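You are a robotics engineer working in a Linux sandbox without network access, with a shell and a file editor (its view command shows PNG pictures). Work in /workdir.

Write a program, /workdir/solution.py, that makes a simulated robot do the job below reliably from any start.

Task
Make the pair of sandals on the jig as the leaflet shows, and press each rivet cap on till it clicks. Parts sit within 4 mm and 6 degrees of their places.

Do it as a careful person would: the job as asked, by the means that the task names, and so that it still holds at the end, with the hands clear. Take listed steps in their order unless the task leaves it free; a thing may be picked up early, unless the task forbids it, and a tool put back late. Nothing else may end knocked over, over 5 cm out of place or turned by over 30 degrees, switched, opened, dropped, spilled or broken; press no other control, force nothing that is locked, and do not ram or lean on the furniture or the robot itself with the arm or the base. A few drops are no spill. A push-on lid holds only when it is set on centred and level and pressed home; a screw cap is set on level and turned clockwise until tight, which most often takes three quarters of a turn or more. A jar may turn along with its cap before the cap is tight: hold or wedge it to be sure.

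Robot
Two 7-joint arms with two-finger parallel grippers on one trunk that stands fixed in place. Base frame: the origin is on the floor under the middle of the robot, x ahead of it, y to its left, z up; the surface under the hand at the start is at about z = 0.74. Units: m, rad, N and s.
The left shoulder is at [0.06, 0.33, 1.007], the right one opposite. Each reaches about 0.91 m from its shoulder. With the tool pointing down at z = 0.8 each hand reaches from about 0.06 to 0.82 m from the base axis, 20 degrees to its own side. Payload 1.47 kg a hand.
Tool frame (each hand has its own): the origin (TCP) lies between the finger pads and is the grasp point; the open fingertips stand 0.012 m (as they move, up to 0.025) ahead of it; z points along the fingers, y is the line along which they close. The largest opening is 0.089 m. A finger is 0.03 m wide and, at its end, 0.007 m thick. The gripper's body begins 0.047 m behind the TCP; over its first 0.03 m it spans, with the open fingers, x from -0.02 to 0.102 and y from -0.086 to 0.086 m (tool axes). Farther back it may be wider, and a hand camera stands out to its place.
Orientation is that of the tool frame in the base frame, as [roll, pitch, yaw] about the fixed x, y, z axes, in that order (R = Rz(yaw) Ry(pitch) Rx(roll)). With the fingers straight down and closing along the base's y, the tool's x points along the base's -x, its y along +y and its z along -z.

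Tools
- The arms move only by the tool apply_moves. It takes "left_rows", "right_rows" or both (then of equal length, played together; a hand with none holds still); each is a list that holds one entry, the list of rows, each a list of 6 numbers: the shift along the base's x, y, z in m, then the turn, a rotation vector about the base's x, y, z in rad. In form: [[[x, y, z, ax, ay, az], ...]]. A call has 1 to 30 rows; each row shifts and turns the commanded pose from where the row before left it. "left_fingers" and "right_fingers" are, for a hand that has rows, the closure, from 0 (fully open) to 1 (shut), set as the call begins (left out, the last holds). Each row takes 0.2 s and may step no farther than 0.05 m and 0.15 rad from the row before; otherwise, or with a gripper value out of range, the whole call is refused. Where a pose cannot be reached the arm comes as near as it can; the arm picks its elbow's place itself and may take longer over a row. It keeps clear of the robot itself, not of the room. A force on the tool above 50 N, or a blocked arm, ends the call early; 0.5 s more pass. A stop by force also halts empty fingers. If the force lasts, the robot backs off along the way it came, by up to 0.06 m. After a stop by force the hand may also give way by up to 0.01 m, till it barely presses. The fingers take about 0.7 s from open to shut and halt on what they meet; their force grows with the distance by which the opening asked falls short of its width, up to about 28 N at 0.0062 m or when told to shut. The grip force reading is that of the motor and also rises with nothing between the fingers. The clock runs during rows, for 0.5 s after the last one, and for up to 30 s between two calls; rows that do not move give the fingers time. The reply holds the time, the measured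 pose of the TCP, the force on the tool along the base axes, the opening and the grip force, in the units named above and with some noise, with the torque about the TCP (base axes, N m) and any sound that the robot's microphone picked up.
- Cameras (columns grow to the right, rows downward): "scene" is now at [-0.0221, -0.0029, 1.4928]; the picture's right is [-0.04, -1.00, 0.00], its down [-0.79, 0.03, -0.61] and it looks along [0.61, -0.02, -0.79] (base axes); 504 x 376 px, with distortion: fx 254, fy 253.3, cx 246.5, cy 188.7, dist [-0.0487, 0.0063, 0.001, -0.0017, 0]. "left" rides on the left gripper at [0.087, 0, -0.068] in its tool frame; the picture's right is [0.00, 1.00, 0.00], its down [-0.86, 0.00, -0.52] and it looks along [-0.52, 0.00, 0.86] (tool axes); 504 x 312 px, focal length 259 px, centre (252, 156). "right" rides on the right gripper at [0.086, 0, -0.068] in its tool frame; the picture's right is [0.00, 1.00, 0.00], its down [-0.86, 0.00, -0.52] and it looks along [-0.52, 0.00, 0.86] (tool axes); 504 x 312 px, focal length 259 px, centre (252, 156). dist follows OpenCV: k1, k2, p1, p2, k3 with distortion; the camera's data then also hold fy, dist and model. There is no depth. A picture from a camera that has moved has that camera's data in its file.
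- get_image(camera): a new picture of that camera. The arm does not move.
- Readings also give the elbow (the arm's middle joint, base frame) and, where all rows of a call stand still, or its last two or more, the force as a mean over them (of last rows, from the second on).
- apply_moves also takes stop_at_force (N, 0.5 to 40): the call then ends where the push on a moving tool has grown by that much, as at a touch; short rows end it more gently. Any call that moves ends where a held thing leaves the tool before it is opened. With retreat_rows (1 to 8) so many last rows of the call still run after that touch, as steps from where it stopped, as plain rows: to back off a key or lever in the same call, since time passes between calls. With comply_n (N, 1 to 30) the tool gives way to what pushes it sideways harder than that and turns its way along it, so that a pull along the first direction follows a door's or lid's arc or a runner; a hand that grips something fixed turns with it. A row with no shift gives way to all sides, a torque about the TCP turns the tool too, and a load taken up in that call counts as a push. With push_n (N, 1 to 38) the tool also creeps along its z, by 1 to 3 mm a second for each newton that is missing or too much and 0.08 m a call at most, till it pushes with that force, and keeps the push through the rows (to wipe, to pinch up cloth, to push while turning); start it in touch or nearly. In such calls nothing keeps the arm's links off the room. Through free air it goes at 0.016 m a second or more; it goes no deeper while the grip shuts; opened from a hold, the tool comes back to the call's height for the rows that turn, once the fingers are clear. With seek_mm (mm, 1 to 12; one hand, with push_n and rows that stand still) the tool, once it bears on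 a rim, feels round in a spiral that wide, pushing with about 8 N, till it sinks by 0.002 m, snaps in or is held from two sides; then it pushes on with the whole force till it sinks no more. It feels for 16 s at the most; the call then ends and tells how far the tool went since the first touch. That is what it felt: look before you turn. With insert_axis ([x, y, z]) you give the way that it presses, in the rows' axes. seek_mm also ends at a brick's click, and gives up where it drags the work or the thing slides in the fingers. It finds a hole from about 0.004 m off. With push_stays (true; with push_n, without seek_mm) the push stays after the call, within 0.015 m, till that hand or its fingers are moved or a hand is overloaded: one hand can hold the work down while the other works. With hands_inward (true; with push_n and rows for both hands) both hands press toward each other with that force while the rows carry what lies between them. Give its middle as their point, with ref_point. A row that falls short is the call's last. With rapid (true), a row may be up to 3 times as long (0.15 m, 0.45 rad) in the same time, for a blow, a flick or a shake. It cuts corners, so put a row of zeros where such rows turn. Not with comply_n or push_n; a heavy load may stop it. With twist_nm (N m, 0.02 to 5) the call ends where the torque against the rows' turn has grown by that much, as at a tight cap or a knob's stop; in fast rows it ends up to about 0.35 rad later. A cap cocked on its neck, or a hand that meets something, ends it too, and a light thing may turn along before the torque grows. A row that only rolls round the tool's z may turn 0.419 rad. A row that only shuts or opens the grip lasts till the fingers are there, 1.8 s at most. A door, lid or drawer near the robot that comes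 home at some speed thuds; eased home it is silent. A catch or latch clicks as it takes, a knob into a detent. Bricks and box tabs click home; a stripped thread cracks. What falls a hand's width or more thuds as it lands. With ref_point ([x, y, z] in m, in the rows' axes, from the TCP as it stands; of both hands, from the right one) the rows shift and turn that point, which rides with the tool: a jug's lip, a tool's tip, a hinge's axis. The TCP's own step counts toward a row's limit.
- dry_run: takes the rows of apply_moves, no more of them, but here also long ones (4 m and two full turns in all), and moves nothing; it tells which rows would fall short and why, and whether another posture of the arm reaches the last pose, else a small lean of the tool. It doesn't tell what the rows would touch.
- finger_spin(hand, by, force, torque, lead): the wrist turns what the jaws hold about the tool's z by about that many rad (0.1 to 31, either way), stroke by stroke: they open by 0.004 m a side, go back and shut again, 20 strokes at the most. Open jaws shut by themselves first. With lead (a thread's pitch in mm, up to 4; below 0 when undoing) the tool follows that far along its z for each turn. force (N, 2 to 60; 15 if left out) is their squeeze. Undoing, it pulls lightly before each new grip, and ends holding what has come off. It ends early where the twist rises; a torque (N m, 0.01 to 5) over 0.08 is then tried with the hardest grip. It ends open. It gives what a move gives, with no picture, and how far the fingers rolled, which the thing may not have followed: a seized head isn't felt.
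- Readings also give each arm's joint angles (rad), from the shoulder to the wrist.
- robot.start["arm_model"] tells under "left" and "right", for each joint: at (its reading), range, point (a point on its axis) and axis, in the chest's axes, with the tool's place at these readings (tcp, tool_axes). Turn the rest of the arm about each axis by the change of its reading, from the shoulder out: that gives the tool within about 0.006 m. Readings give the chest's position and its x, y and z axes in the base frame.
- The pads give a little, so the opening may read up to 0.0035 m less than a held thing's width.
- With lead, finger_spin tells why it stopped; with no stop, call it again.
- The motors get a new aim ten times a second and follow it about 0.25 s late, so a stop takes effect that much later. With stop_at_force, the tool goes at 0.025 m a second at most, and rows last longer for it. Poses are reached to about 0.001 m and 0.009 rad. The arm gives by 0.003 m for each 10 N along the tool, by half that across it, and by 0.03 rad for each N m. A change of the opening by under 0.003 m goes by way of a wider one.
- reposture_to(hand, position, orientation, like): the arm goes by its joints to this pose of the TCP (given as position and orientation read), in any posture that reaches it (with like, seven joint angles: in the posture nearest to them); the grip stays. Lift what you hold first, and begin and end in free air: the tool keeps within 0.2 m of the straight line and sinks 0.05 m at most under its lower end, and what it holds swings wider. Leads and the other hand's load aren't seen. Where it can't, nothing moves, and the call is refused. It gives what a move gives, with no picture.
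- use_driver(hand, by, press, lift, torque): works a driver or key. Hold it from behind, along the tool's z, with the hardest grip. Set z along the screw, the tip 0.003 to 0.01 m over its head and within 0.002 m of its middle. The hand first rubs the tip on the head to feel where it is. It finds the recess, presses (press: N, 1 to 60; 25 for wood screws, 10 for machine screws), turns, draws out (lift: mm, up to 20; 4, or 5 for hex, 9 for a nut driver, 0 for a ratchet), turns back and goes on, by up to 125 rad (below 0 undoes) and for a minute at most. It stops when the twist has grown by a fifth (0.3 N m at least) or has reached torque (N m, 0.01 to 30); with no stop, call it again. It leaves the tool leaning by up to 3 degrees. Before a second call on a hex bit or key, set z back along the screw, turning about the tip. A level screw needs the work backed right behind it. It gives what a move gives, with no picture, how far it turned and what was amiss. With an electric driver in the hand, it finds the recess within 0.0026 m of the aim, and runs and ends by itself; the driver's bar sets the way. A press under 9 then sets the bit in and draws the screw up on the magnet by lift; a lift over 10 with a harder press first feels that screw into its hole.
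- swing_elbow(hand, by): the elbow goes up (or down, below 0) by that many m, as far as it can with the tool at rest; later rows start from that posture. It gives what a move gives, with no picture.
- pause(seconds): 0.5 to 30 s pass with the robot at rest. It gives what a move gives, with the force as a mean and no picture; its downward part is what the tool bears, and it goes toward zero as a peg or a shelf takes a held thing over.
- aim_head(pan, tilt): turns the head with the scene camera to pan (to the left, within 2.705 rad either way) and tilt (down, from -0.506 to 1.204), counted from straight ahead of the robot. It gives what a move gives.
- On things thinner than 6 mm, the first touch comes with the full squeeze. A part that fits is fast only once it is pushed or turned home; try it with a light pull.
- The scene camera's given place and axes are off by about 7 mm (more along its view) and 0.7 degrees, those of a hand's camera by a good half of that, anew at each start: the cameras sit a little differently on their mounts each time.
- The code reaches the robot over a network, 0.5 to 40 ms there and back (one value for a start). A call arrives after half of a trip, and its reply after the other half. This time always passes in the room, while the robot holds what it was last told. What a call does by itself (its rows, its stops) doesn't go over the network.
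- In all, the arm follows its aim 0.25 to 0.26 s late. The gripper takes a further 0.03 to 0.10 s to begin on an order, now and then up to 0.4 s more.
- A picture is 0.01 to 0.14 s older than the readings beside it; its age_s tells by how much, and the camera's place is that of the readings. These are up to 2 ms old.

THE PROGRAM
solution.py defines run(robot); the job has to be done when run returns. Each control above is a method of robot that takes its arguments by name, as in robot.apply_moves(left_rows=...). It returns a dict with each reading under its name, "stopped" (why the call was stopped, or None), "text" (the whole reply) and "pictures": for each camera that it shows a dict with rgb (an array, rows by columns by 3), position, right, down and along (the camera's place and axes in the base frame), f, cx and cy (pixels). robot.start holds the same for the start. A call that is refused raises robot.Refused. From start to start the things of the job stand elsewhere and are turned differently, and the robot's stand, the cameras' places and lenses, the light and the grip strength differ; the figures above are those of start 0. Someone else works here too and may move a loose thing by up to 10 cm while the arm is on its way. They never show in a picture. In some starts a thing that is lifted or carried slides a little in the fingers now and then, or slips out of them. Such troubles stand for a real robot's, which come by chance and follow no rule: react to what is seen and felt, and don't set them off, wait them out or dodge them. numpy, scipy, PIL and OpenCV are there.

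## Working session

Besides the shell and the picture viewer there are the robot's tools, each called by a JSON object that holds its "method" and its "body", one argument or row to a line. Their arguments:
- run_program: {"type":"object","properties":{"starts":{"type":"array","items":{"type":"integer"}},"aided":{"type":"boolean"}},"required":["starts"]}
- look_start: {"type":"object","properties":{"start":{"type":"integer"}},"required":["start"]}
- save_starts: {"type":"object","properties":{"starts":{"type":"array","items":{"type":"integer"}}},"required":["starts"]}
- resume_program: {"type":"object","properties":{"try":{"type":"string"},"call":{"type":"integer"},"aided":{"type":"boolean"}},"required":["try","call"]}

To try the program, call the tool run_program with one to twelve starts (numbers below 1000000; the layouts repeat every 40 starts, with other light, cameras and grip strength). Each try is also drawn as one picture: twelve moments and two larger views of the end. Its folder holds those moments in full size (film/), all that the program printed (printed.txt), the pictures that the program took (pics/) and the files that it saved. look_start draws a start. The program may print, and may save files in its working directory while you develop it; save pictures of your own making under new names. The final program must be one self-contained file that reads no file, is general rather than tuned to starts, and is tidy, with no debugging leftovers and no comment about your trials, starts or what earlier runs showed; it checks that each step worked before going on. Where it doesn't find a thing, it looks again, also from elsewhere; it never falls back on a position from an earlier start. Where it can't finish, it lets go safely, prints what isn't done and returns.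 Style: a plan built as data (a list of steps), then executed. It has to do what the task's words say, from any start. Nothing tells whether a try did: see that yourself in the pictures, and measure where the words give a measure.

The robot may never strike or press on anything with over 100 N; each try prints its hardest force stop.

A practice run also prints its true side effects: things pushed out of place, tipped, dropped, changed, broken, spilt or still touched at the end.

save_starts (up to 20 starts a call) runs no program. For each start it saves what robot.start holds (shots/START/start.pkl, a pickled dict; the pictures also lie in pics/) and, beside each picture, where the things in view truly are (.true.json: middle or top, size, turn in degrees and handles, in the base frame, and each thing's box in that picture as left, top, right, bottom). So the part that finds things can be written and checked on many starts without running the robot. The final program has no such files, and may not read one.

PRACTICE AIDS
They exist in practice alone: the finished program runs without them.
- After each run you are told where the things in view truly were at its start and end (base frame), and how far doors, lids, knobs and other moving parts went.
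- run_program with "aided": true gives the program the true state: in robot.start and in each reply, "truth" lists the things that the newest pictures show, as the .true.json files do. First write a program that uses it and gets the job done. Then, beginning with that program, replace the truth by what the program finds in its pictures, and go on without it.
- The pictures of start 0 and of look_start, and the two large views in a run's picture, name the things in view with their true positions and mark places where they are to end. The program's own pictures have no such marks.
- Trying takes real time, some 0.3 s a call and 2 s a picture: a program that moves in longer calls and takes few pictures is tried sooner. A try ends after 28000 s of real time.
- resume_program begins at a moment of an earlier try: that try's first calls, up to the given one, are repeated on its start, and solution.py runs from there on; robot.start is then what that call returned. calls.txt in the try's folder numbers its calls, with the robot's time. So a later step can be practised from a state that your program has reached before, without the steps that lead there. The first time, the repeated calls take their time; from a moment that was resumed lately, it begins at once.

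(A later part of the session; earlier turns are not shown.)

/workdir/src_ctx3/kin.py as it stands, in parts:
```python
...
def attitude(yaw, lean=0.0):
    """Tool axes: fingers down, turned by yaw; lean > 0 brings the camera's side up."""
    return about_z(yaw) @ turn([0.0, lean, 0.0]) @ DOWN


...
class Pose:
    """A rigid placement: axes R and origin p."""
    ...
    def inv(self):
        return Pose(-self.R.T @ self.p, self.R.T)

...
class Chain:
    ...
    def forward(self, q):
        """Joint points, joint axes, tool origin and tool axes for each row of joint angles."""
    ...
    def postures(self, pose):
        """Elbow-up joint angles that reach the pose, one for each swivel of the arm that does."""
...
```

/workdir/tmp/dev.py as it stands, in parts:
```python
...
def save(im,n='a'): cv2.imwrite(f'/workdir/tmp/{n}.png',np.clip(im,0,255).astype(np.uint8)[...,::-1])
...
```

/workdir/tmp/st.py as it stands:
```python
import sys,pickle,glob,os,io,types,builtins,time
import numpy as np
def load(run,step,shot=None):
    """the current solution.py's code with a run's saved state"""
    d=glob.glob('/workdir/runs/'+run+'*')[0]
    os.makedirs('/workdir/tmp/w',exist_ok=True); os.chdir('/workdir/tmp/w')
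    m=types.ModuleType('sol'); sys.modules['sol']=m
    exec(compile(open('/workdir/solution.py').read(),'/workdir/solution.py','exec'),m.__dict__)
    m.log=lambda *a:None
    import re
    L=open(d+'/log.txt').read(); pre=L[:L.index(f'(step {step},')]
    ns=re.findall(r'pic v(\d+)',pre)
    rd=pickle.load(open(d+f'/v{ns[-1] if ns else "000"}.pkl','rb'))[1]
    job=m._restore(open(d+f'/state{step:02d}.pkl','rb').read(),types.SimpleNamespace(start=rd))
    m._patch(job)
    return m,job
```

```bash
cd /workdir && awk '/step 7,/{f=1} f' runs/021_start56/log.txt | grep -v 'pic v' | cut -c1-330 | head -40; ls runs/021_start56 | grep -v '^v\|state'
```

```text
== right footbed on the right sandal (step 7, call 138, cpu 31)
   t194.6 apply l n1 p[0.3766 0.1186 0.8843] w0.0889 f[-0.3  0.8  0.8] q[ 0.2 -0.2  0.4  2.5  0.1  0.8  0.5]   
   t197.7 repos l n0 p[0.3013 0.6554 1.0089] w0.0889 f[ 0.5 -0.6 -1. ] q[-0.9 -0.2 -0.1  2.2 -0.   1.2 -0.9]   
   t199.4 apply l n2 p[0.2999 0.6563 1.0089] w0.0889 f[0.4 0.5 0.5] q[-0.9 -0.2 -0.1  2.2 -0.   1.2 -0.9]   
   t203.1 repos r n0 p[ 0.4217 -0.3064  0.8964] w0.0887 f[-0.7 -1.   0.2] q[ 0.  -0.   0.2  2.3 -0.3  1.2  2.5]   
   t204.1 apply r n2 p[ 0.4214 -0.3067  0.8964] w0.0887 f[ 0.   0.5 -0.6] q[ 0.  -0.   0.2  2.3 -0.3  1.2  2.5] {'right_fingers': 0.0}  
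   seen right footbed 1.0 [ 0.4077 -0.33    0.7553] tilt 0  None
   t210.9 repos r n0 p[ 0.4427 -0.3709  0.8857] w0.0887 f[ 0.  -0.1  0.6] q[-0.  -0.2 -0.1  2.5 -0.   0.8 -2.1]  stopped (right hand): the arm was blocked (forearm on something outside); the commanded pose is now the measured one {'the right forearm leant on something, up to 42 N': '', 'hardest press of base, trunk or arm so far
TROUBLE the right arm was stopped: stopped (right hand): the arm was blocked (forearm on something outside); the commanded pose is now the measured one
   t218.9 repos r n0 p[ 0.4201 -0.3065  0.8969] w0.0887 f[-0.8  0.8 -0.1] q[ 0.  -0.   0.2  2.3 -0.3  1.2  2.5]   {'the right forearm leant on something, up to 5 N': '', 'hardest press of base, trunk or arm so far': '33 N', 'stops so far': 1}
   t219.9 apply r n2 p[ 0.4202 -0.3064  0.8968] w0.0887 f[ 0.4  0.  -0.2] q[ 0.  -0.   0.2  2.3 -0.3  1.2  2.5] {'right_fingers': 0.0}  {'hardest press of base, trunk or arm so far': '33 N', 'stops so far': 1}
   seen right footbed 1.0 [ 0.4077 -0.3305  0.7554] tilt 0  None
   t223.6 repos r n0 p[ 0.4437 -0.3707  0.8858] w0.0887 f[-0.2 -0.2  1. ] q[-0.1 -0.2 -0.   2.5 -0.   0.8  0.9]  stopped (right hand): the arm was blocked; the commanded pose is now the measured one {'the right forearm leant on something, up to 40 N': '', 'hardest press of base, trunk or arm so far': '33 N', 'stops so far': 2, '
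TROUBLE the right arm was stopped: stopped (right hand): the arm was blocked; the commanded pose is now the measured one
   t226.4 repos r n0 p[ 0.3946 -0.3073  0.8967] w0.0887 f[-0.2  0.7  0.1] q[-0.1 -0.5  0.4  2.7 -0.4  0.7  1.6]   {'the right forearm leant on something, up to 9 N': '', 'hardest press of base, trunk or arm so far': '33 N', 'stops so far': 2}
   t227.4 apply r n2 p[ 0.3947 -0.3071  0.8967] w0.0887 f[-0.2  0.7 -0.4] q[-0.1 -0.5  0.4  2.7 -0.4  0.7  1.6] {'right_fingers': 0.0}  {'hardest press of base, trunk or arm so far': '33 N', 'stops so far': 2}
   seen right footbed 1.0 [ 0.4074 -0.3299  0.7552] tilt 0  None
   t230.2 repos r n0 p[ 0.4377 -0.3751  0.8859] w0.0887 f[ 0.4  0.2 -0.5] q[-0.1 -0.2  0.   2.5 -0.   0.8  0.9]  stopped (right hand): the arm was blocked; the commanded pose is now the measured one {'the right forearm leant on something, up to 62 N': '', 'hardest press of base, trunk or arm so far': '33 N', 'stops so far': 3, '
TROUBLE the right arm was stopped: stopped (right hand): the arm was blocked; the commanded pose is now the measured one
   t235.4 repos r n0 p[ 0.42   -0.3067  0.8967] w0.0887 f[ 0.7 -0.4  0.2] q[-0.  -0.   0.3  2.3 -0.3  1.2  2.5]   {'the right forearm leant on something, up to 5 N': '', 'hardest press of base, trunk or arm so far': '33 N', 'stops so far': 3}
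   t236.4 apply r n2 p[ 0.42   -0.3069  0.8966] w0.0887 f[ 0.  -0.2  0.6] q[-0.  -0.   0.3  2.3 -0.3  1.2  2.5] {'right_fingers': 0.0}  {'hardest press of base, trunk or arm so far': '33 N', 'stops so far': 3}
   seen right footbed 1.0 [ 0.4077 -0.33    0.7553] tilt 0  None
   t243.6 repos r n0 p[ 0.443  -0.372   0.8858] w0.0887 f[ 0.4 -0.3 -0.1] q[-0.1 -0.2 -0.   2.5 -0.   0.8 -2.2]  stopped (right hand): the arm was blocked (forearm on something outside); the commanded pose is now the measured one {'the right forearm leant on something, up to 39 N': '', 'hardest press of base, trunk or arm so far
TROUBLE the right arm was stopped: stopped (right hand): the arm was blocked (forearm on something outside); the commanded pose is now the measured one
   t252.0 repos r n0 p[ 0.4207 -0.3066  0.8963] w0.0887 f[-0.5 -0.2 -0.2] q[ 0.  -0.   0.2  2.3 -0.3  1.2  2.5]   {'the right forearm leant on something, up to 6 N': '', 'hardest press of base, trunk or arm so far': '33 N', 'stops so far': 4}
   t252.9 apply r n2 p[ 0.4206 -0.3068  0.8963] w0.0887 f[ 0.6 -0.7  0.6] q[ 0.  -0.   0.2  2.3 -0.3  1.2  2.5] {'right_fingers': 0.0}  {'hardest press of base, trunk or arm so far': '33 N', 'stops so far': 4}
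   seen right footbed 1.0 [ 0.4079 -0.33    0.7553] tilt 0  None
   t260.4 repos r n0 p[ 0.4449 -0.3706  0.8864] w0.0887 f[-0.1  0.  -0.8] q[-0.  -0.2 -0.1  2.5 -0.   0.8 -2.2]   {'the right forearm leant on something, up to 44 N': '', 'hardest press of base, trunk or arm so far': '44 N', 'stops so far': 4}
   t261.2 apply r n4 p[ 0.4474 -0.3695  0.8863] w0.0665 f[0.2 1.4 0. ] q[-0.  -0.2 -0.1  2.5 -0.   0.8 -2.2] {'right_fingers': 0.249} stopped in row 2 (right hand): the arm was blocked (forearm on something outside); the commanded pose is now the measured one {'the right forearm leant on something, up to 51 N': '', 'hardest pres
TROUBLE the right hand did not arrive: stopped in row 2 (right hand): the arm was blocked (forearm on something outside); the commanded pose is now the measured one
   t269.8 repos r n0 p[ 0.4211 -0.3066  0.8968] w0.0665 f[ 0.  -1.2  0.1] q[ 0.  -0.   0.2  2.3 -0.3  1.2  2.5]   {'the right forearm leant on something, up to 14 N': '', 'hardest press of base, trunk or arm so far': '44 N', 'stops so far': 5}
   t270.9 apply r n2 p[ 0.4211 -0.3066  0.8968] w0.0882 f[-0.5  0.   0.1] q[ 0.  -0.   0.2  2.3 -0.3  1.2  2.5] {'right_fingers': 0.0}  {'hardest press of base, trunk or arm so far': '44 N', 'stops so far': 5}
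   seen right footbed 1.0 [ 0.4079 -0.33    0.7553] tilt 0  None
   t274.9 repos r n0 p[ 0.4435 -0.3723  0.8852] w0.0882 f[-0.2 -1.   0.7] q[-0.1 -0.2 -0.   2.5 -0.   0.8  0.9]  stopped (right hand): the arm was blocked (forearm on something outside); the commanded pose is now the measured one {'the right forearm leant on something, up to 26 N': '', 'hardest press of base, trunk or arm so far
TROUBLE the right arm was stopped: stopped (right hand): the arm was blocked (forearm on something outside); the commanded pose is now the measured one
   t277.5 repos r n0 p[ 0.3939 -0.3066  0.8964] w0.0882 f[ 0.  -0.8 -0.1] q[-0.1 -0.5  0.4  2.8 -0.4  0.7  1.6]   {'the right forearm leant on something, up to 8 N': '', 'hardest press of base, trunk or arm so far': '44 N', 'stops so far': 6}
   t278.5 apply r n2 p[ 0.3947 -0.306   0.8966] w0.0882 f[-0.7  0.   0.5] q[-0.1 -0.5  0.4  2.7 -0.4  0.7  1.6] {'right_fingers': 0.0}  {'hardest press of base, trunk or arm so far': '44 N', 'stops so far': 6}
   seen right footbed 1.0 [ 0.4077 -0.3298  0.7554] tilt 0  None
   t282.5 repos r n0 p[ 0.4396 -0.3603  0.8858] w0.0882 f[ 0.6 -0.4  0.6] q[-0.1 -0.2  0.   2.5 -0.   0.8  0.9]  stopped (right hand): the arm was blocked; the commanded pose is now the measured one {'the right forearm leant on something, up to 39 N': '', 'hardest press of base, trunk or arm so far': '44 N', 'stops so far': 7, '
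TROUBLE the right arm was stopped: stopped (right hand): the arm was blocked; the commanded pose is now the measured one
calls.txt
film
film.png
log.txt
pics
printed.txt
solution.py
```

```bash
cd /workdir && grep -n -B14 -A6 'slipped' runs/021_start46/log.txt | grep -v 'pic v' | cut -c1-300 | tail -40
```

```text
615-   t617.7 apply r n4 p[ 0.4211 -0.2492  0.7941] w0.0397 f[-0.9 -0.2 -0.3] q[ 0.6  0.  -0.4  2.6  0.   0.5 -2.9] {'right_fingers': 0.551}  
617-      bore [-0. -0.  1.] [array([], dtype=float64), array([-0.39, -0.13])]
618-   seen cap 0.85 [ 0.4275 -0.2469  0.7436] tilt 0 confirmed [0.96, 0.99]
619-move right cap seat [ 0.682 -0.109  0.817]
620-   t619.2 apply r n2 p[ 0.4186 -0.2461  0.7924] w0.0249 f[-0.4 -0.4  0.2] q[ 0.6  0.  -0.4  2.6  0.   0.5 -2.9] {'right_fingers': 0.721}  
621-   t620.1 apply r n2 p[ 0.4182 -0.2463  0.7816] w0.0249 f[-0.7  0.2 -0.1] q[ 0.6  0.1 -0.4  2.6  0.   0.5 -2.9]   
622-   t621.4 apply r n4 p[ 0.4191 -0.2462  0.7656] w0.0249 f[ 0.1 -1.1  0.6] q[ 0.6  0.1 -0.4  2.6  0.1  0.4 -3. ] {'stop_at_force': 6}  
623-   t623.1 apply r n4 p[ 0.4191 -0.2462  0.7656] w0.0126 f[ 0.  -0.6 -1.3] q[ 0.6  0.1 -0.4  2.6  0.1  0.4 -3. ] {'right_fingers': 1.0}  
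624-   t624.2 apply r n3 p[ 0.419  -0.247   0.7859] w0.0126 f[0.4 0.  0.2] q[ 0.6  0.  -0.4  2.6  0.   0.5 -2.9]   
626-   held cap 1.0 [-0.3 -0.  -0.6  0.   2.5 -0. ] [-8.7 -0.  21.4]
627-   t631.2 apply r n30 p[ 0.61   -0.1453  0.8692] w0.0000 f[ 0.  -0.5  0.2] q[ 0.9  0.6 -0.7  1.7  0.4  1.   0.3]   
628-   t634.2 apply r n12 p[ 0.6831 -0.1061  0.8694] w0.0000 f[ 0.4 -0.5  0.5] q[ 0.8  0.9 -0.8  1.2  0.6  1.3  1.6]   
629:TROUBLE the cap slipped out of the fingers
630-   t634.9 apply r n1 p[ 0.6847 -0.1045  0.8833] w0.0000 f[-0.5 -0.7 -1.2] q[ 0.8  0.9 -0.8  1.1  0.6  1.3  1.6]   
631-   t638.5 repos r n0 p[ 0.4076 -0.1572  0.8848] w0.0000 f[-0.4 -0.4 -0.5] q[ 0.9  0.  -0.2  2.2 -0.4  1.2  2.4]   
632-   t639.8 apply r n4 p[ 0.4089 -0.1569  0.7966] w0.0887 f[-0.5 -0.7  0.7] q[ 0.8  0.2 -0.2  2.3 -0.4  0.9  2.5] {'right_fingers': 0.0}  {'heard': 'thud, thud, thud'}
634-      bore [ 0. -0.  1.] [array([], dtype=float64), array([-0.22])]
635-   seen cap 0.88 [ 0.4075 -0.1963  0.7436] tilt 0  None
```

```bash
cd /workdir && sed -n 622,640p runs/021_start46/log.txt | cut -c1-200; grep -n "63[0-9]\.[0-9]\|62[0-9]\.[0-9]" runs/021_start46/calls.txt | cut -c1-260 | head -20; ls runs/021_start46/film; grep -h "thud\|left the\|leaves\|slipped" runs/0[12]*/log.txt | cut -c1-280 | head -30
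```

```text
   t621.4 apply r n4 p[ 0.4191 -0.2462  0.7656] w0.0249 f[ 0.1 -1.1  0.6] q[ 0.6  0.1 -0.4  2.6  0.1  0.4 -3. ] {'stop_at_force': 6}  
   t623.1 apply r n4 p[ 0.4191 -0.2462  0.7656] w0.0126 f[ 0.  -0.6 -1.3] q[ 0.6  0.1 -0.4  2.6  0.1  0.4 -3. ] {'right_fingers': 1.0}  
   t624.2 apply r n3 p[ 0.419  -0.247   0.7859] w0.0126 f[0.4 0.  0.2] q[ 0.6  0.  -0.4  2.6  0.   0.5 -2.9]   
   [pic v098 right]
   held cap 1.0 [-0.3 -0.  -0.6  0.   2.5 -0. ] [-8.7 -0.  21.4]
   t631.2 apply r n30 p[ 0.61   -0.1453  0.8692] w0.0000 f[ 0.  -0.5  0.2] q[ 0.9  0.6 -0.7  1.7  0.4  1.   0.3]   
   t634.2 apply r n12 p[ 0.6831 -0.1061  0.8694] w0.0000 f[ 0.4 -0.5  0.5] q[ 0.8  0.9 -0.8  1.2  0.6  1.3  1.6]   
TROUBLE the cap slipped out of the fingers
   t634.9 apply r n1 p[ 0.6847 -0.1045  0.8833] w0.0000 f[-0.5 -0.7 -1.2] q[ 0.8  0.9 -0.8  1.1  0.6  1.3  1.6]   
   t638.5 repos r n0 p[ 0.4076 -0.1572  0.8848] w0.0000 f[-0.4 -0.4 -0.5] q[ 0.9  0.  -0.2  2.2 -0.4  1.2  2.4]   
   t639.8 apply r n4 p[ 0.4089 -0.1569  0.7966] w0.0887 f[-0.5 -0.7  0.7] q[ 0.8  0.2 -0.2  2.3 -0.4  0.9  2.5] {'right_fingers': 0.0}  {'heard': 'thud, thud, thud'}
   [pic v099 right]
      bore [ 0. -0.  1.] [array([], dtype=float64), array([-0.22])]
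   seen cap 0.88 [ 0.4075 -0.1963  0.7436] tilt 0  None
   t642.1 apply r n6 p[ 0.4065 -0.2038  0.7917] w0.0397 f[-0.4 -0.3  0.3] q[ 0.6  0.  -0.3  2.6  0.   0.5  1.9] {'right_fingers': 0.551}  
   [pic v100 right]
      bore [-0. -0.  1.] [array([], dtype=float64), array([-0.3, -0.3])]
   seen cap 0.87 [ 0.408  -0.1963  0.7436] tilt 0 confirmed [0.99, 1.0]
move right cap seat [ 0.682 -0.109  0.817]
434:434 620.1 s apply_moves
435:435 621.4 s apply_moves
436:436 623.1 s apply_moves
437:437 624.2 s apply_moves
438:438 624.2 s get_image
439:439 631.2 s apply_moves
440:440 634.2 s apply_moves
441:441 634.9 s apply_moves
442:442 638.5 s reposture_to
443:443 639.8 s apply_moves
444:444 639.8 s get_image
00_0s.png
01_41s.png
02_92s.png
03_120s.png
04_170s.png
05_248s.png
06_343s.png
07_470s.png
08_644s.png
09_760s.png
10_890s.png
11_1015s.png
   t191.7 apply l n26 p[0.6565 0.1919 0.8259] w0.0000 f[-0.7 -2.   3.1] q[ 0.4  0.6 -0.3  1.6  0.2  0.9  1.3]  stopped in row 17 (left hand): the held thing left the tool; the commanded pose is now the measured one {'stopped in row 17 (left hand)': 'the held thing left the tool; 
TROUBLE the left footbed slipped out of the fingers
   t150.1 apply r n7 p[ 0.4763 -0.0734  0.8371] w0.0000 f[-1.4  0.3  0.9] q[ 0.5  0.2  0.1  2.1 -0.   0.8  0.6]  stopped in row 7 (right hand): the held thing left the tool; the commanded pose is now the measured one {'stopped in row 7 (right hand)': 'the held thing left the tool
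TROUBLE the right sole slipped out of the fingers
   t226.4 apply r n13 p[ 0.4752 -0.0668  0.8348] w0.0000 f[-1.   1.5  0.5] q[ 0.3  0.3  0.3  2.1 -0.1  0.8  0.6]  stopped in row 13 (right hand): the held thing left the tool; the commanded pose is now the measured one {'stopped in row 13 (right hand)': 'the held thing left the t
TROUBLE the right footbed slipped out of the fingers
TROUBLE the cap slipped out of the fingers
   t639.8 apply r n4 p[ 0.4089 -0.1569  0.7966] w0.0887 f[-0.5 -0.7  0.7] q[ 0.8  0.2 -0.2  2.3 -0.4  0.9  2.5] {'right_fingers': 0.0}  {'heard': 'thud, thud, thud'}
```

```bash
cd /workdir && cp solution.py tmp/solution_keep.py && cat > solution.py <<'E'
import numpy as np
from PIL import Image
def run(robot):
    ims=[]
    for k in range(3):
        r=robot.get_image(camera="right")
        ims.append(r["pictures"]["right"]["rgb"])
        r2=robot.get_image(camera="scene")
        Image.fromarray(np.uint8(r2["pictures"]["scene"]["rgb"])).save(f"s{k}.png")
        t=r2.get("truth") or []
        t=t if isinstance(t,list) else list(t.values())
        print(k,[ (str(x)[:120]) for x in t if 'cap' in str(x)[:60]][:9])
        r=robot.pause(seconds=4)
        print(r["time"], r.get("heard"), r["right_width"])
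    Image.fromarray(np.uint8(np.hstack(ims))).save("r.png")
E
```

```text
(no output)
```

{"method": "resume_program", "body": {
  "try": "021_start46",
  "call": 439,
  "aided": true
}}

```text
start 46: the program ran to its end; ended at 645 s after 9 calls; force stops 0; side effects: sandal cap left is still touched; picture: runs/022_start46/film.png
truly, at the start (base frame, m): left-foot sandal sole middle [0.65, 0.21, 0.764], turned -90.0 degrees; left-foot cork footbed middle [0.7, 0.389, 0.754], turned -165.0 degrees; red toe strap middle [0.489, 0.424, 0.76], turned -75.0 degrees; brown instep strap middle [0.469, 0.247, 0.772], turned -154.0 degrees; right-foot sandal sole middle [0.65, -0.2, 0.764], turned -90.0 degrees; right-foot cork footbed middle [0.666, -0.424, 0.751], turned -75.0 degrees; red toe strap middle [0.467, -0.32, 0.763], turned 15.0 degrees; brown instep strap middle [0.476, -0.209, 0.772], turned -114.0 degrees; rivet cap middle [0.5, 0.051, 0.754], turned -163.0 degrees; rivet cap middle [0.427, -0.246, 0.745], turned 176.0 degrees; rivet cap middle [0.53, 0.33, 0.754], turned 4.0 degrees; rivet cap middle [0.446, 0.136, 0.754], turned -177.0 degrees; rivet cap middle [0.493, 0.315, 0.754], turned 14.0 degrees; rivet cap middle [0.422, -0.04, 0.745], turned -154.0 degrees; rivet cap middle [0.718, -0.324, 0.754], turned 98.0 degrees; rivet cap middle [0.407, -0.19, 0.745], turned -179.0 degrees
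truly, at the end (base frame, m): left-foot sandal sole middle [0.641, 0.068, 0.78], turned -90.0 degrees; left-foot cork footbed middle [0.641, 0.067, 0.782], turned -90.0 degrees; red toe strap middle [0.684, 0.069, 0.801], turned -90.0 degrees; brown instep strap middle [0.61, 0.068, 0.81], turned -90.0 degrees; right-foot sandal sole middle [0.64, -0.057, 0.78], turned -90.0 degrees; right-foot cork footbed middle [0.64, -0.056, 0.782], turned -90.0 degrees; red toe strap middle [0.683, -0.057, 0.801], turned -90.0 degrees; brown instep strap middle [0.609, -0.058, 0.81], turned -89.0 degrees; rivet cap middle [0.61, 0.029, 0.795], turned -71.0 degrees; rivet cap middle [0.684, 0.111, 0.795], turned 5.0 degrees; rivet cap middle [0.61, 0.105, 0.795], turned -176.0 degrees; rivet cap middle [0.684, 0.025, 0.795], turned 20.0 degrees; rivet cap middle [0.422, -0.04, 0.745], turned -154.0 degrees; rivet cap middle [0.683, -0.014, 0.795], turned 120.0 degrees; rivet cap middle [0.407, -0.19, 0.745], turned -179.0 degrees; sandal jig middle [0.64, 0.005, 0.759], turned -90.0 degrees
: [0.684, 0.111, 0.795], 'size': [0.013, 0.013, 0.009], 'yaw': 5.0, 'tilt': 0, 'foot_top_z", "{'name': 'rivet cap', 'centre': [0.61, 0.105, 0.795], 'size': [0.013, 0.013, 0.009], 'yaw': -176.0, 'tilt': 0, 'foot_top", "{'name': 'rivet cap', 'centre': [0.684, 0.025, 0.795], 'size': [0.013, 0.013, 0.009], 'yaw': 20.0, 'tilt': 0, 'foot_top_", "{'name': 'rivet cap', 'centre': [0.422, -0.04, 0.745], 'size': [0.013, 0.013, 0.009], 'yaw': -154.0, 'tilt': 180, 'foot_", "{'name': 'rivet cap', 'centre': [0.683, -0.014, 0.795], 'size': [0.013, 0.013, 0.009], 'yaw': 120.0, 'tilt': 0, 'foot_to", "{'name': 'rivet cap', 'centre': [0.407, -0.19, 0.745], 'size': [0.013, 0.013, 0.009], 'yaw': -179.0, 'tilt': 0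, 'foot_to"]
635.9 None 0.0
1 ["{'name': 'rivet cap', 'centre': [0.61, 0.029, 0.795], 'size': [0.013, 0.013, 0.009], 'yaw': -71.0, 'tilt': 0, 'foot_top_", "{'name': 'rivet cap', 'centre': [0.684, 0.111, 0.795], 'size': [0.013, 0.013, 0.009], 'yaw': 5.0, 'tilt': 0, 'foot_top_z", "{'name': 'rivet cap', 'centre': [0.61, 0.105, 0.795], 'size': [0.013, 0.013, 0.009], 'yaw': -176.0, 'tilt': 0, 'foot_top", "{'name': 'rivet cap', 'centre': [0.684, 0.025, 0.795], 'size': [0.013, 0.013, 0.009], 'yaw': 20.0, 'tilt': 0, 'foot_top_", "{'name': 'rivet cap', 'centre': [0.422, -0.04, 0.745], 'size': [0.013, 0.013, 0.009], 'yaw': -154.0, 'tilt': 180, 'foot_", "{'name': 'rivet cap', 'centre': [0.683, -0.014, 0.795], 'size': [0.013, 0.013, 0.009], 'yaw': 120.0, 'tilt': 0, 'foot_to", "{'name': 'rivet cap', 'centre': [0.407, -0.19, 0.745], 'size': [0.013, 0.013, 0.009], 'yaw': -179.0, 'tilt': 0, 'foot_to"]
640.6 None 0.0
2 ["{'name': 'rivet cap', 'centre': [0.61, 0.029, 0.795], 'size': [0.013, 0.013, 0.009], 'yaw': -71.0, 'tilt': 0, 'foot_top_", "{'name': 'rivet cap', 'centre': [0.684, 0.111, 0.795], 'size': [0.013, 0.013, 0.009], 'yaw': 5.0, 'tilt': 0, 'foot_top_z", "{'name': 'rivet cap', 'centre': [0.61, 0.105, 0.795], 'size': [0.013, 0.013, 0.009], 'yaw': -176.0, 'tilt': 0, 'foot_top", "{'name': 'rivet cap', 'centre': [0.684, 0.025, 0.795], 'size': [0.013, 0.013, 0.009], 'yaw': 20.0, 'tilt': 0, 'foot_top_", "{'name': 'rivet cap', 'centre': [0.422, -0.04, 0.745], 'size': [0.013, 0.013, 0.009], 'yaw': -154.0, 'tilt': 180, 'foot_", "{'name': 'rivet cap', 'centre': [0.683, -0.014, 0.795], 'size': [0.013, 0.013, 0.009], 'yaw': 120.0, 'tilt': 0, 'foot_to", "{'name': 'rivet cap', 'centre': [0.407, -0.19, 0.745], 'size': [0.013, 0.013, 0.009], 'yaw': -179.0, 'tilt': 0, 'foot_to"]
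645.2 None 0.0
```

```bash
cd /workdir && cp tmp/solution_keep.py solution.py; ls runs/022_start46; python3 -c "
from PIL import Image
import pickle,numpy as np
r=Image.open('runs/022_start46/r.png').crop((0,0,504,312)).resize((1008,624))
p=pickle.load(open('runs/021_start46/v098.pkl','rb'))[0]['rgb']
a=Image.fromarray(np.uint8(p)).crop((152,100,352,312)).resize((589,624))
o=Image.new('RGB',(1008+589,624)); o.paste(r,(0,0)); o.paste(a,(1008,0)); o.save('tmp/a.png')"
```

```text
calls.txt
film
film.png
pics
printed.txt
r.png
s0.png
s1.png
s2.png
solution.py
```

View /workdir/tmp/a.png

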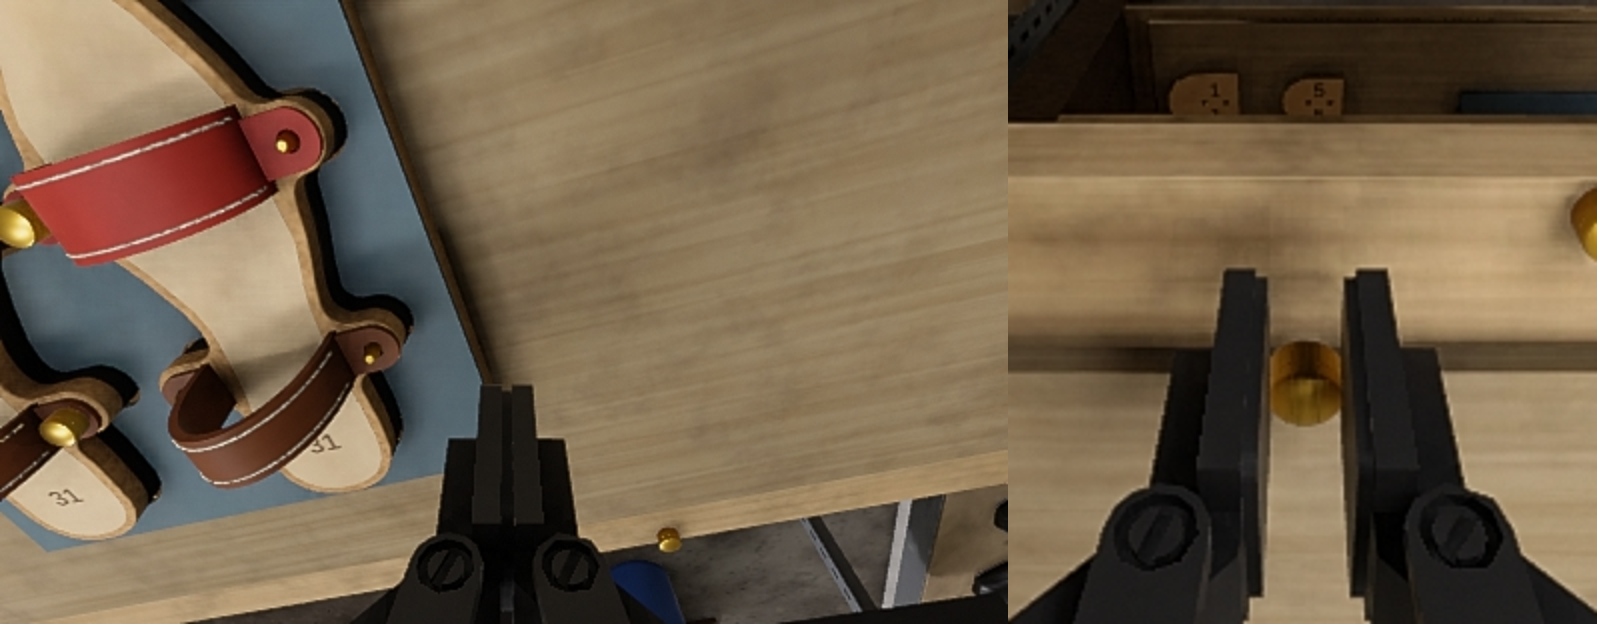

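```bash
cd /workdir && python3 -c "
from PIL import Image
import glob
f=Image.open('runs/022_start46/film.png'); print(f.size, [ (g,Image.open(g).size) for g in sorted(glob.glob('runs/022_start46/film/*'))[-2:]])
s=Image.open('runs/022_start46/s0.png'); 
w,h=f.size
o=Image.new('RGB',(1500,620)); o.paste(f.crop((0,h-620,w,h)).resize((1000,int(620*1000/w))),(0,0)); o.paste(s.crop((230,60,380,240)).resize((500,600),Image.LANCZOS),(1000,0)); o.save('tmp/a.png')"
```

```text
(1280, 1000) [('runs/022_start46/film/10_631s.png', (640, 400)), ('runs/022_start46/film/11_645s.png', (640, 400))]
```

View /workdir/tmp/a.png

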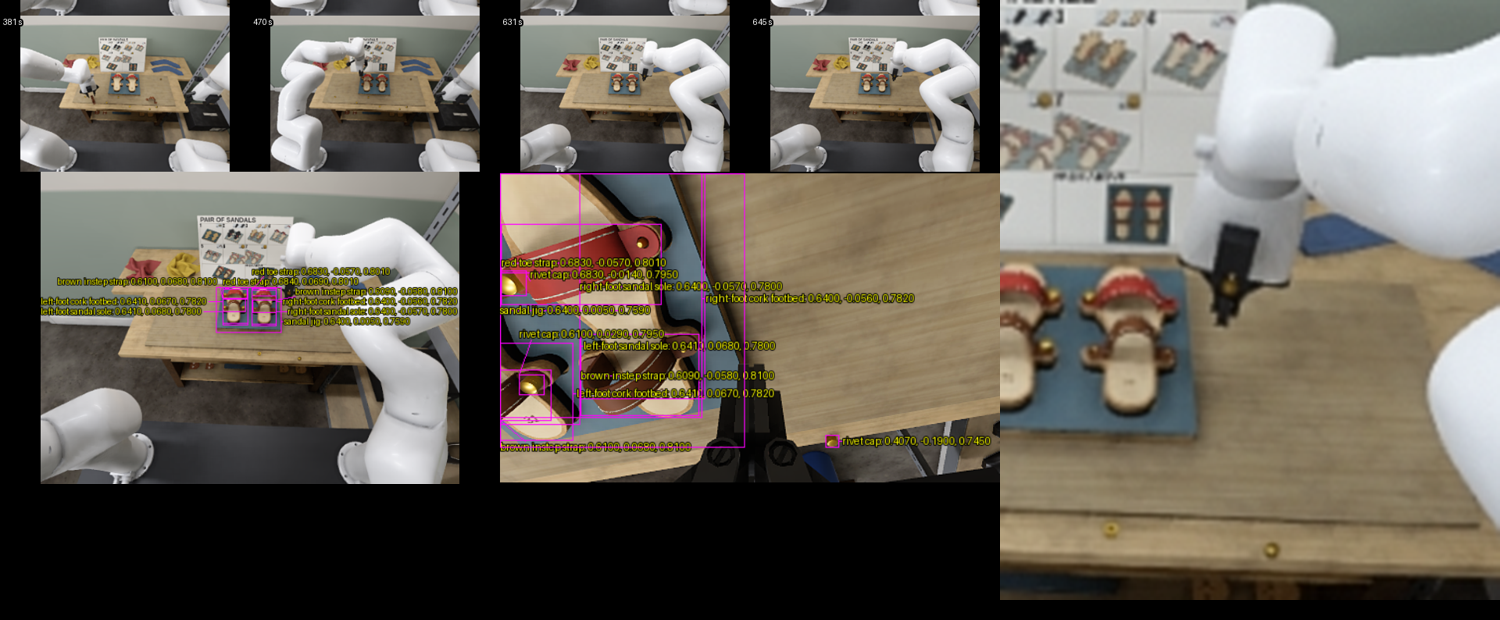

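```bash
cd /workdir && cat > solution.py <<'E'
import numpy as np
from PIL import Image
def run(robot):
    ims=[]
    for k in range(14):
        r=robot.apply_moves(right_rows=[[[0.0064,0.0034,0.003 if k<12 else 0,0,0,0.1]]*2])
        w=r["right_width"]
        p=robot.get_image(camera="right")
        ims.append(np.uint8(p["pictures"]["right"]["rgb"])[100:,152:352])
        t=[x for x in p.get("truth") or [] if 'cap' in x['name'] and np.linalg.norm(np.array(x['centre'])-r["right_position"])<0.06]
        print(k,round(r["time"],1),w,r["right_grasp_force"],r.get("heard"),r["stopped"],[(np.round(np.array(x['centre'])-r["right_position"],3).tolist(),x['tilt']) for x in t])
    Image.fromarray(np.vstack([np.hstack(ims[:7]),np.hstack(ims[7:])])).save("r.png")
E
```

```text
(no output)
```

{"method": "resume_program", "body": {
  "try": "021_start46",
  "call": 438,
  "aided": true
}}

```text
start 46: the program ran to its end; ended at 637 s after 28 calls; force stops 0; side effects: last is still touched; sandal cap left is still touched; picture: runs/023_start46/film.png
truly, at the start (base frame, m): left-foot sandal sole middle [0.65, 0.21, 0.764], turned -90.0 degrees; left-foot cork footbed middle [0.7, 0.389, 0.754], turned -165.0 degrees; red toe strap middle [0.489, 0.424, 0.76], turned -75.0 degrees; brown instep strap middle [0.469, 0.247, 0.772], turned -154.0 degrees; right-foot sandal sole middle [0.65, -0.2, 0.764], turned -90.0 degrees; right-foot cork footbed middle [0.666, -0.424, 0.751], turned -75.0 degrees; red toe strap middle [0.467, -0.32, 0.763], turned 15.0 degrees; brown instep strap middle [0.476, -0.209, 0.772], turned -114.0 degrees; rivet cap middle [0.5, 0.051, 0.754], turned -163.0 degrees; rivet cap middle [0.427, -0.246, 0.745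], turned 176.0 degrees; rivet cap middle [0.53, 0.33, 0.754], turned 4.0 degrees; rivet cap middle [0.446, 0.136, 0.754], turned -177.0 degrees; rivet cap middle [0.493, 0.315, 0.754], turned 14.0 degrees; rivet cap middle [0.422, -0.04, 0.745], turned -154.0 degrees; rivet cap middle [0.718, -0.324, 0.754], turned 98.0 degrees; rivet cap middle [0.407, -0.19, 0.745], turned -179.0 degrees
truly, at the end (base frame, m): left-foot sandal sole middle [0.641, 0.068, 0.78], turned -90.0 degrees; left-foot cork footbed middle [0.641, 0.067, 0.782], turned -90.0 degrees; red toe strap middle [0.684, 0.069, 0.801], turned -90.0 degrees; brown instep strap middle [0.61, 0.068, 0.81], turned -90.0 degrees; right-foot sandal sole middle [0.64, -0.057, 0.78], turned -90.0 degrees; right-foot cork footbed middle [0.64, -0.056, 0.782], turned -90.0 degrees; red toe strap middle [0.683, -0.057, 0.801], turned -90.0 degrees; brown instep strap middle [0.609, -0.058, 0.81], turned -89.0 degrees; rivet cap middle [0.61, 0.029, 0.795], turned -71.0 degrees; rivet cap middle [0.497, -0.237, 0.81], turned -131.0 degrees; rivet cap middle [0.684, 0.111, 0.795], turned 5.0 degrees; rivet cap middle [0.61, 0.105, 0.795], turned -176.0 degrees; rivet cap middle [0.684, 0.025, 0.795], turned 20.0 degrees; rivet cap middle [0.422, -0.04, 0.745], turned -154.0 degrees; rivet cap middle [0.683, -0.014, 0.795], turned 120.0 degrees; rivet cap middle [0.407, -0.19, 0.745], turned -179.0 degrees
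0 626.2 0.0127 27.9 None None [([0.008, 0.002, -0.021], 0)]
1 627.2 0.0127 28.1 None None [([0.007, 0.003, -0.02], 0)]
2 628.1 0.0127 27.8 None None [([0.007, 0.005, -0.02], 0)]
3 629.0 0.0127 28.0 None None [([0.005, 0.006, -0.02], 0)]
4 630.2 0.0127 28.1 None stopped in row 2 (right hand): the arm was blocked (forearm on something outside); the commanded pose is now the measured one [([0.005, 0.006, -0.021], 1)]
5 630.9 0.0127 27.7 None stopped in row 2 (right hand): the arm was blocked (forearm on something outside); the commanded pose is now the measured one [([0.005, 0.006, -0.021], 2)]
6 631.7 0.0127 28.1 None stopped in row 1 (right hand): the arm was blocked (forearm on something outside); the commanded pose is now the measured one [([0.005, 0.005, -0.021], 3)]
7 632.4 0.0127 27.7 None stopped in row 1 (right hand): the arm was blocked (forearm on something outside); the commanded pose is now the measured one [([0.004, 0.005, -0.021], 4)]
8 633.2 0.0127 28.3 None stopped in row 1 (right hand): the arm was blocked (forearm on something outside); the commanded pose is now the measured one [([0.005, 0.006, -0.021], 5)]
9 634.0 0.0127 28.1 None stopped in row 1 (right hand): the arm was blocked (forearm on something outside); the commanded pose is now the measured one [([0.005, 0.005, -0.021], 5)]
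10 634.8 0.0127 27.4 None stopped in row 1 (right hand): the arm was blocked (forearm on something outside); the commanded pose is now the measured one [([0.006, 0.004, -0.021], 6)]
11 635.5 0.0127 27.7 None stopped in row 2 (right hand): the arm was blocked (forearm on something outside); the commanded pose is now the measured one [([0.005, 0.004, -0.021], 7)]
12 636.2 0.0127 28.0 None stopped in row 2 (right hand): the arm was blocked (forearm on something outside); the commanded pose is now the measured one [([0.006, 0.004, -0.021], 8)]
13 637.0 0.0127 27.4 None stopped in row 1 (right hand): the arm was blocked (forearm on something outside); the commanded pose is now the measured one [([0.005, 0.004, -0.021], 9)]
```

```bash
cd /workdir && cp tmp/solution_keep.py solution.py; cat runs/023_start46/printed.txt
```

```text
0 626.2 0.0127 27.9 None None [([0.008, 0.002, -0.021], 0)]
1 627.2 0.0127 28.1 None None [([0.007, 0.003, -0.02], 0)]
2 628.1 0.0127 27.8 None None [([0.007, 0.005, -0.02], 0)]
3 629.0 0.0127 28.0 None None [([0.005, 0.006, -0.02], 0)]
4 630.2 0.0127 28.1 None stopped in row 2 (right hand): the arm was blocked (forearm on something outside); the commanded pose is now the measured one [([0.005, 0.006, -0.021], 1)]
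5 630.9 0.0127 27.7 None stopped in row 2 (right hand): the arm was blocked (forearm on something outside); the commanded pose is now the measured one [([0.005, 0.006, -0.021], 2)]
6 631.7 0.0127 28.1 None stopped in row 1 (right hand): the arm was blocked (forearm on something outside); the commanded pose is now the measured one [([0.005, 0.005, -0.021], 3)]
7 632.4 0.0127 27.7 None stopped in row 1 (right hand): the arm was blocked (forearm on something outside); the commanded pose is now the measured one [([0.004, 0.005, -0.021], 4)]
8 633.2 0.0127 28.3 None stopped in row 1 (right hand): the arm was blocked (forearm on something outside); the commanded pose is now the measured one [([0.005, 0.006, -0.021], 5)]
9 634.0 0.0127 28.1 None stopped in row 1 (right hand): the arm was blocked (forearm on something outside); the commanded pose is now the measured one [([0.005, 0.005, -0.021], 5)]
10 634.8 0.0127 27.4 None stopped in row 1 (right hand): the arm was blocked (forearm on something outside); the commanded pose is now the measured one [([0.006, 0.004, -0.021], 6)]
11 635.5 0.0127 27.7 None stopped in row 2 (right hand): the arm was blocked (forearm on something outside); the commanded pose is now the measured one [([0.005, 0.004, -0.021], 7)]
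12 636.2 0.0127 28.0 None stopped in row 2 (right hand): the arm was blocked (forearm on something outside); the commanded pose is now the measured one [([0.006, 0.004, -0.021], 8)]
13 637.0 0.0127 27.4 None stopped in row 1 (right hand): the arm was blocked (forearm on something outside); the commanded pose is now the measured one [([0.005, 0.004, -0.021], 9)]
```

```bash
cd /workdir && cmp solution.py tmp/solution_keep.py && echo restored; python3 -c "
from PIL import Image
import glob
g=sorted(glob.glob('runs/023_start46/film/*'))[-1]
Image.open(g).resize((1120,700)).save('tmp/a.png')"
```

```text
restored
```

View /workdir/tmp/a.png

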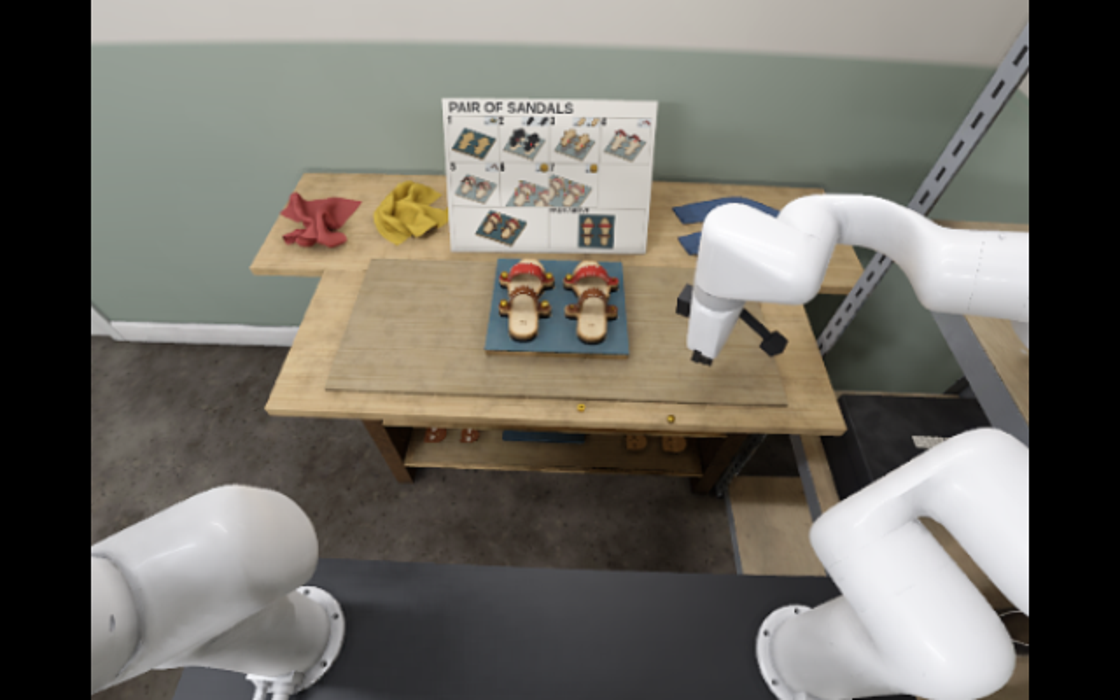

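```bash
cd /workdir && cat > solution.py <<'E'
import numpy as np
from PIL import Image
def run(robot):
    ims=[]
    for k in range(14):
        r=robot.apply_moves(right_rows=[[[0.0064,0.0034,0.003 if k<12 else 0,0,0,-0.11]]*2])
        w=r["right_width"]
        p=robot.get_image(camera="right")
        ims.append(np.uint8(p["pictures"]["right"]["rgb"])[100:,152:352])
        t=[x for x in p.get("truth") or [] if 'cap' in x['name'] and np.linalg.norm(np.array(x['centre'])-r["right_position"])<0.06]
        print(k,round(r["time"],1),w,r.get("heard"),str(r["stopped"])[:50],[(np.round(np.array(x['centre'])-r["right_position"],3).tolist(),x['tilt']) for x in t])
    Image.fromarray(np.vstack([np.hstack(ims[:7]),np.hstack(ims[7:])])).save("r.png")
E
```

```text
(no output)
```

{"method": "resume_program", "body": {
  "try": "021_start46",
  "call": 438,
  "aided": true
}}

```text
start 46: the program ran to its end; ended at 638 s after 28 calls; force stops 0; side effects: sandal cap left is still touched; picture: runs/024_start46/film.png
truly, at the start (base frame, m): left-foot sandal sole middle [0.65, 0.21, 0.764], turned -90.0 degrees; left-foot cork footbed middle [0.7, 0.389, 0.754], turned -165.0 degrees; red toe strap middle [0.489, 0.424, 0.76], turned -75.0 degrees; brown instep strap middle [0.469, 0.247, 0.772], turned -154.0 degrees; right-foot sandal sole middle [0.65, -0.2, 0.764], turned -90.0 degrees; right-foot cork footbed middle [0.666, -0.424, 0.751], turned -75.0 degrees; red toe strap middle [0.467, -0.32, 0.763], turned 15.0 degrees; brown instep strap middle [0.476, -0.209, 0.772], turned -114.0 degrees; rivet cap middle [0.5, 0.051, 0.754], turned -163.0 degrees; rivet cap middle [0.427, -0.246, 0.745], turned 176.0 degrees; rivet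 cap middle [0.53, 0.33, 0.754], turned 4.0 degrees; rivet cap middle [0.446, 0.136, 0.754], turned -177.0 degrees; rivet cap middle [0.493, 0.315, 0.754], turned 14.0 degrees; rivet cap middle [0.422, -0.04, 0.745], turned -154.0 degrees; rivet cap middle [0.718, -0.324, 0.754], turned 98.0 degrees; rivet cap middle [0.407, -0.19, 0.745], turned -179.0 degrees
truly, at the end (base frame, m): left-foot sandal sole middle [0.641, 0.068, 0.78], turned -90.0 degrees; left-foot cork footbed middle [0.641, 0.067, 0.782], turned -90.0 degrees; red toe strap middle [0.684, 0.069, 0.801], turned -90.0 degrees; brown instep strap middle [0.61, 0.068, 0.81], turned -90.0 degrees; right-foot sandal sole middle [0.64, -0.057, 0.78], turned -90.0 degrees; right-foot cork footbed middle [0.64, -0.056, 0.782], turned -90.0 degrees; red toe strap middle [0.683, -0.057, 0.801], turned -90.0 degrees; brown instep strap middle [0.609, -0.058, 0.81], turned -89.0 degrees; rivet cap middle [0.591, -0.15, 0.838], turned -1.0 degrees; rivet cap middle [0.422, -0.04, 0.745], turned -154.0 degrees; sandal jig middle [0.64, 0.005, 0.759], turned -90.0 degrees; sandal making board middle [0.605, 0.005, 0.744], turned -90.0 degrees; sandal leaflet middle [0.904, 0.033, 0.873], turned -88.0 degrees; blue sock middle [0.856, -0.419, 0.743]
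0 625.2 0.013 None None [([0.008, -0.002, -0.02], 0)]
1 626.1 0.013 None None [([0.006, -0.003, -0.02], 0)]
2 627.1 0.013 None None [([0.007, -0.004, -0.02], 0)]
3 628.8 0.013 None None [([0.005, -0.006, -0.021], 0)]
4 629.7 0.013 None None [([0.003, -0.007, -0.021], 0)]
5 630.6 0.013 None None [([0.002, -0.007, -0.021], 0)]
6 631.5 0.013 None None [([-0.0, -0.008, -0.02], 0)]
7 632.5 0.013 None None [([-0.001, -0.008, -0.02], 0)]
8 633.5 0.013 None None [([-0.003, -0.007, -0.021], 0)]
9 634.4 0.013 None None [([-0.005, -0.007, -0.021], 0)]
10 635.3 0.013 None None [([-0.006, -0.005, -0.021], 0)]
11 636.2 0.013 None None [([-0.007, -0.004, -0.02], 0)]
12 637.1 0.013 None None [([-0.007, -0.003, -0.02], 0)]
13 638.0 0.013 None None [([-0.007, -0.001, -0.02], 0)]
```

```bash
cd /workdir && cp tmp/solution_keep.py solution.py; cat runs/024_start46/printed.txt
```

```text
0 625.2 0.013 None None [([0.008, -0.002, -0.02], 0)]
1 626.1 0.013 None None [([0.006, -0.003, -0.02], 0)]
2 627.1 0.013 None None [([0.007, -0.004, -0.02], 0)]
3 628.8 0.013 None None [([0.005, -0.006, -0.021], 0)]
4 629.7 0.013 None None [([0.003, -0.007, -0.021], 0)]
5 630.6 0.013 None None [([0.002, -0.007, -0.021], 0)]
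6 631.5 0.013 None None [([-0.0, -0.008, -0.02], 0)]
7 632.5 0.013 None None [([-0.001, -0.008, -0.02], 0)]
8 633.5 0.013 None None [([-0.003, -0.007, -0.021], 0)]
9 634.4 0.013 None None [([-0.005, -0.007, -0.021], 0)]
10 635.3 0.013 None None [([-0.006, -0.005, -0.021], 0)]
11 636.2 0.013 None None [([-0.007, -0.004, -0.02], 0)]
12 637.1 0.013 None None [([-0.007, -0.003, -0.02], 0)]
13 638.0 0.013 None None [([-0.007, -0.001, -0.02], 0)]
```

```bash
cd /workdir && python3 build.py grip,job dev && cat > tmp/t2.py <<'E'
from st import *
m,job=load('021_start56',7)
h=job.hands['right']; jig=job.rig.jig
print(jig.p, h.chain.low, h.chain.high)
for p in ([0.4427,-0.3709,0.8857],[0.4377,-0.3751,0.8859],[0.4474,-0.3695,0.8863],[0.4396,-0.3603,0.8858]):
    q=h.chain.postures(m.Pose(p,m.attitude(np.pi+0.5)))
    q=q[[np.abs(q[:,2]+0.03).argmin()]]
    pts,ax,_,_=h.chain.forward(q)
    print(np.round(q[0],2),'elbow',np.round(jig.inv()(pts[0,3]),3),'wrist',np.round(jig.inv()(pts[0,5]),3),'axis6',np.round(ax[0,5],2),'axis4',np.round(ax[0,3],2))
hl=job.hands['left']; print(hl.chain.axes[5], h.chain.axes[5], hl.chain.at, h.chain.at)
E
PYTHONPATH=tmp python3 tmp/t2.py; grep -h "leant" runs/0*/log.txt | grep -o "^ *t[0-9.]* [a-z]* [lr] n[0-9]* p\[[^]]*\]\|q\[[^]]*\]\|the [a-z]* [a-z ]* leant on something, up to [0-9]* N" | paste - - - | awk '{print}' | sort -u | cut -c1-200 | head -5; grep -lc leant runs/0*/log.txt
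```

```text
1825 lines
   t196.7 repos r n0 p[ 0.4541 -0.4827  0.8841]	q[-0.3 -0.  -0.1  2.3  0.1  0.9 -1. ]	the right wrist leant on something, up to 12 N
   t197.7 apply r n3 p[ 0.456  -0.4821  0.856 ]	q[-0.3  0.  -0.1  2.3  0.2  0.8 -1. ]	the right wrist leant on something, up to 31 N
   t198.4 apply r n1 p[ 0.4559 -0.4829  0.8832]	q[-0.3 -0.  -0.1  2.3  0.1  0.9 -1. ]	the right wrist leant on something, up to 8 N
   t200.3 repos r n0 p[ 0.4857 -0.454   0.8952]	q[-0.2 -0.2 -0.   2.6  0.4  0.3 -0.7]	the right wrist leant on something, up to 6 N
   t203.8 repos r n0 p[ 0.4541 -0.4828  0.8843]	q[-0.3 -0.  -0.1  2.3  0.1  0.9 -1. ]	the right wrist leant on something, up to 9 N
runs/019_start43/log.txt
runs/021_start56/log.txtTraceback (most recent call last):
  File "/workdir/tmp/t2.py", line 2, in <module>
    m,job=load('021_start56',7)
          ~~~~^^^^^^^^^^^^^^^^^
  File "/workdir/tmp/st.py", line 8, in load
    exec(compile(open('/workdir/solution.py').read(),'/workdir/solution.py','exec'),m.__dict__)
    ~~~~^^^^^^^^^^^^^^^^^^^^^^^^^^^^^^^^^^^^^^^^^^^^^^^^^^^^^^^^^^^^^^^^^^^^^^^^^^^^^^^^^^^^^^^
  File "/workdir/solution.py", line 5, in <module>
    import cv2
ModuleNotFoundError: No module named 'cv2'
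```

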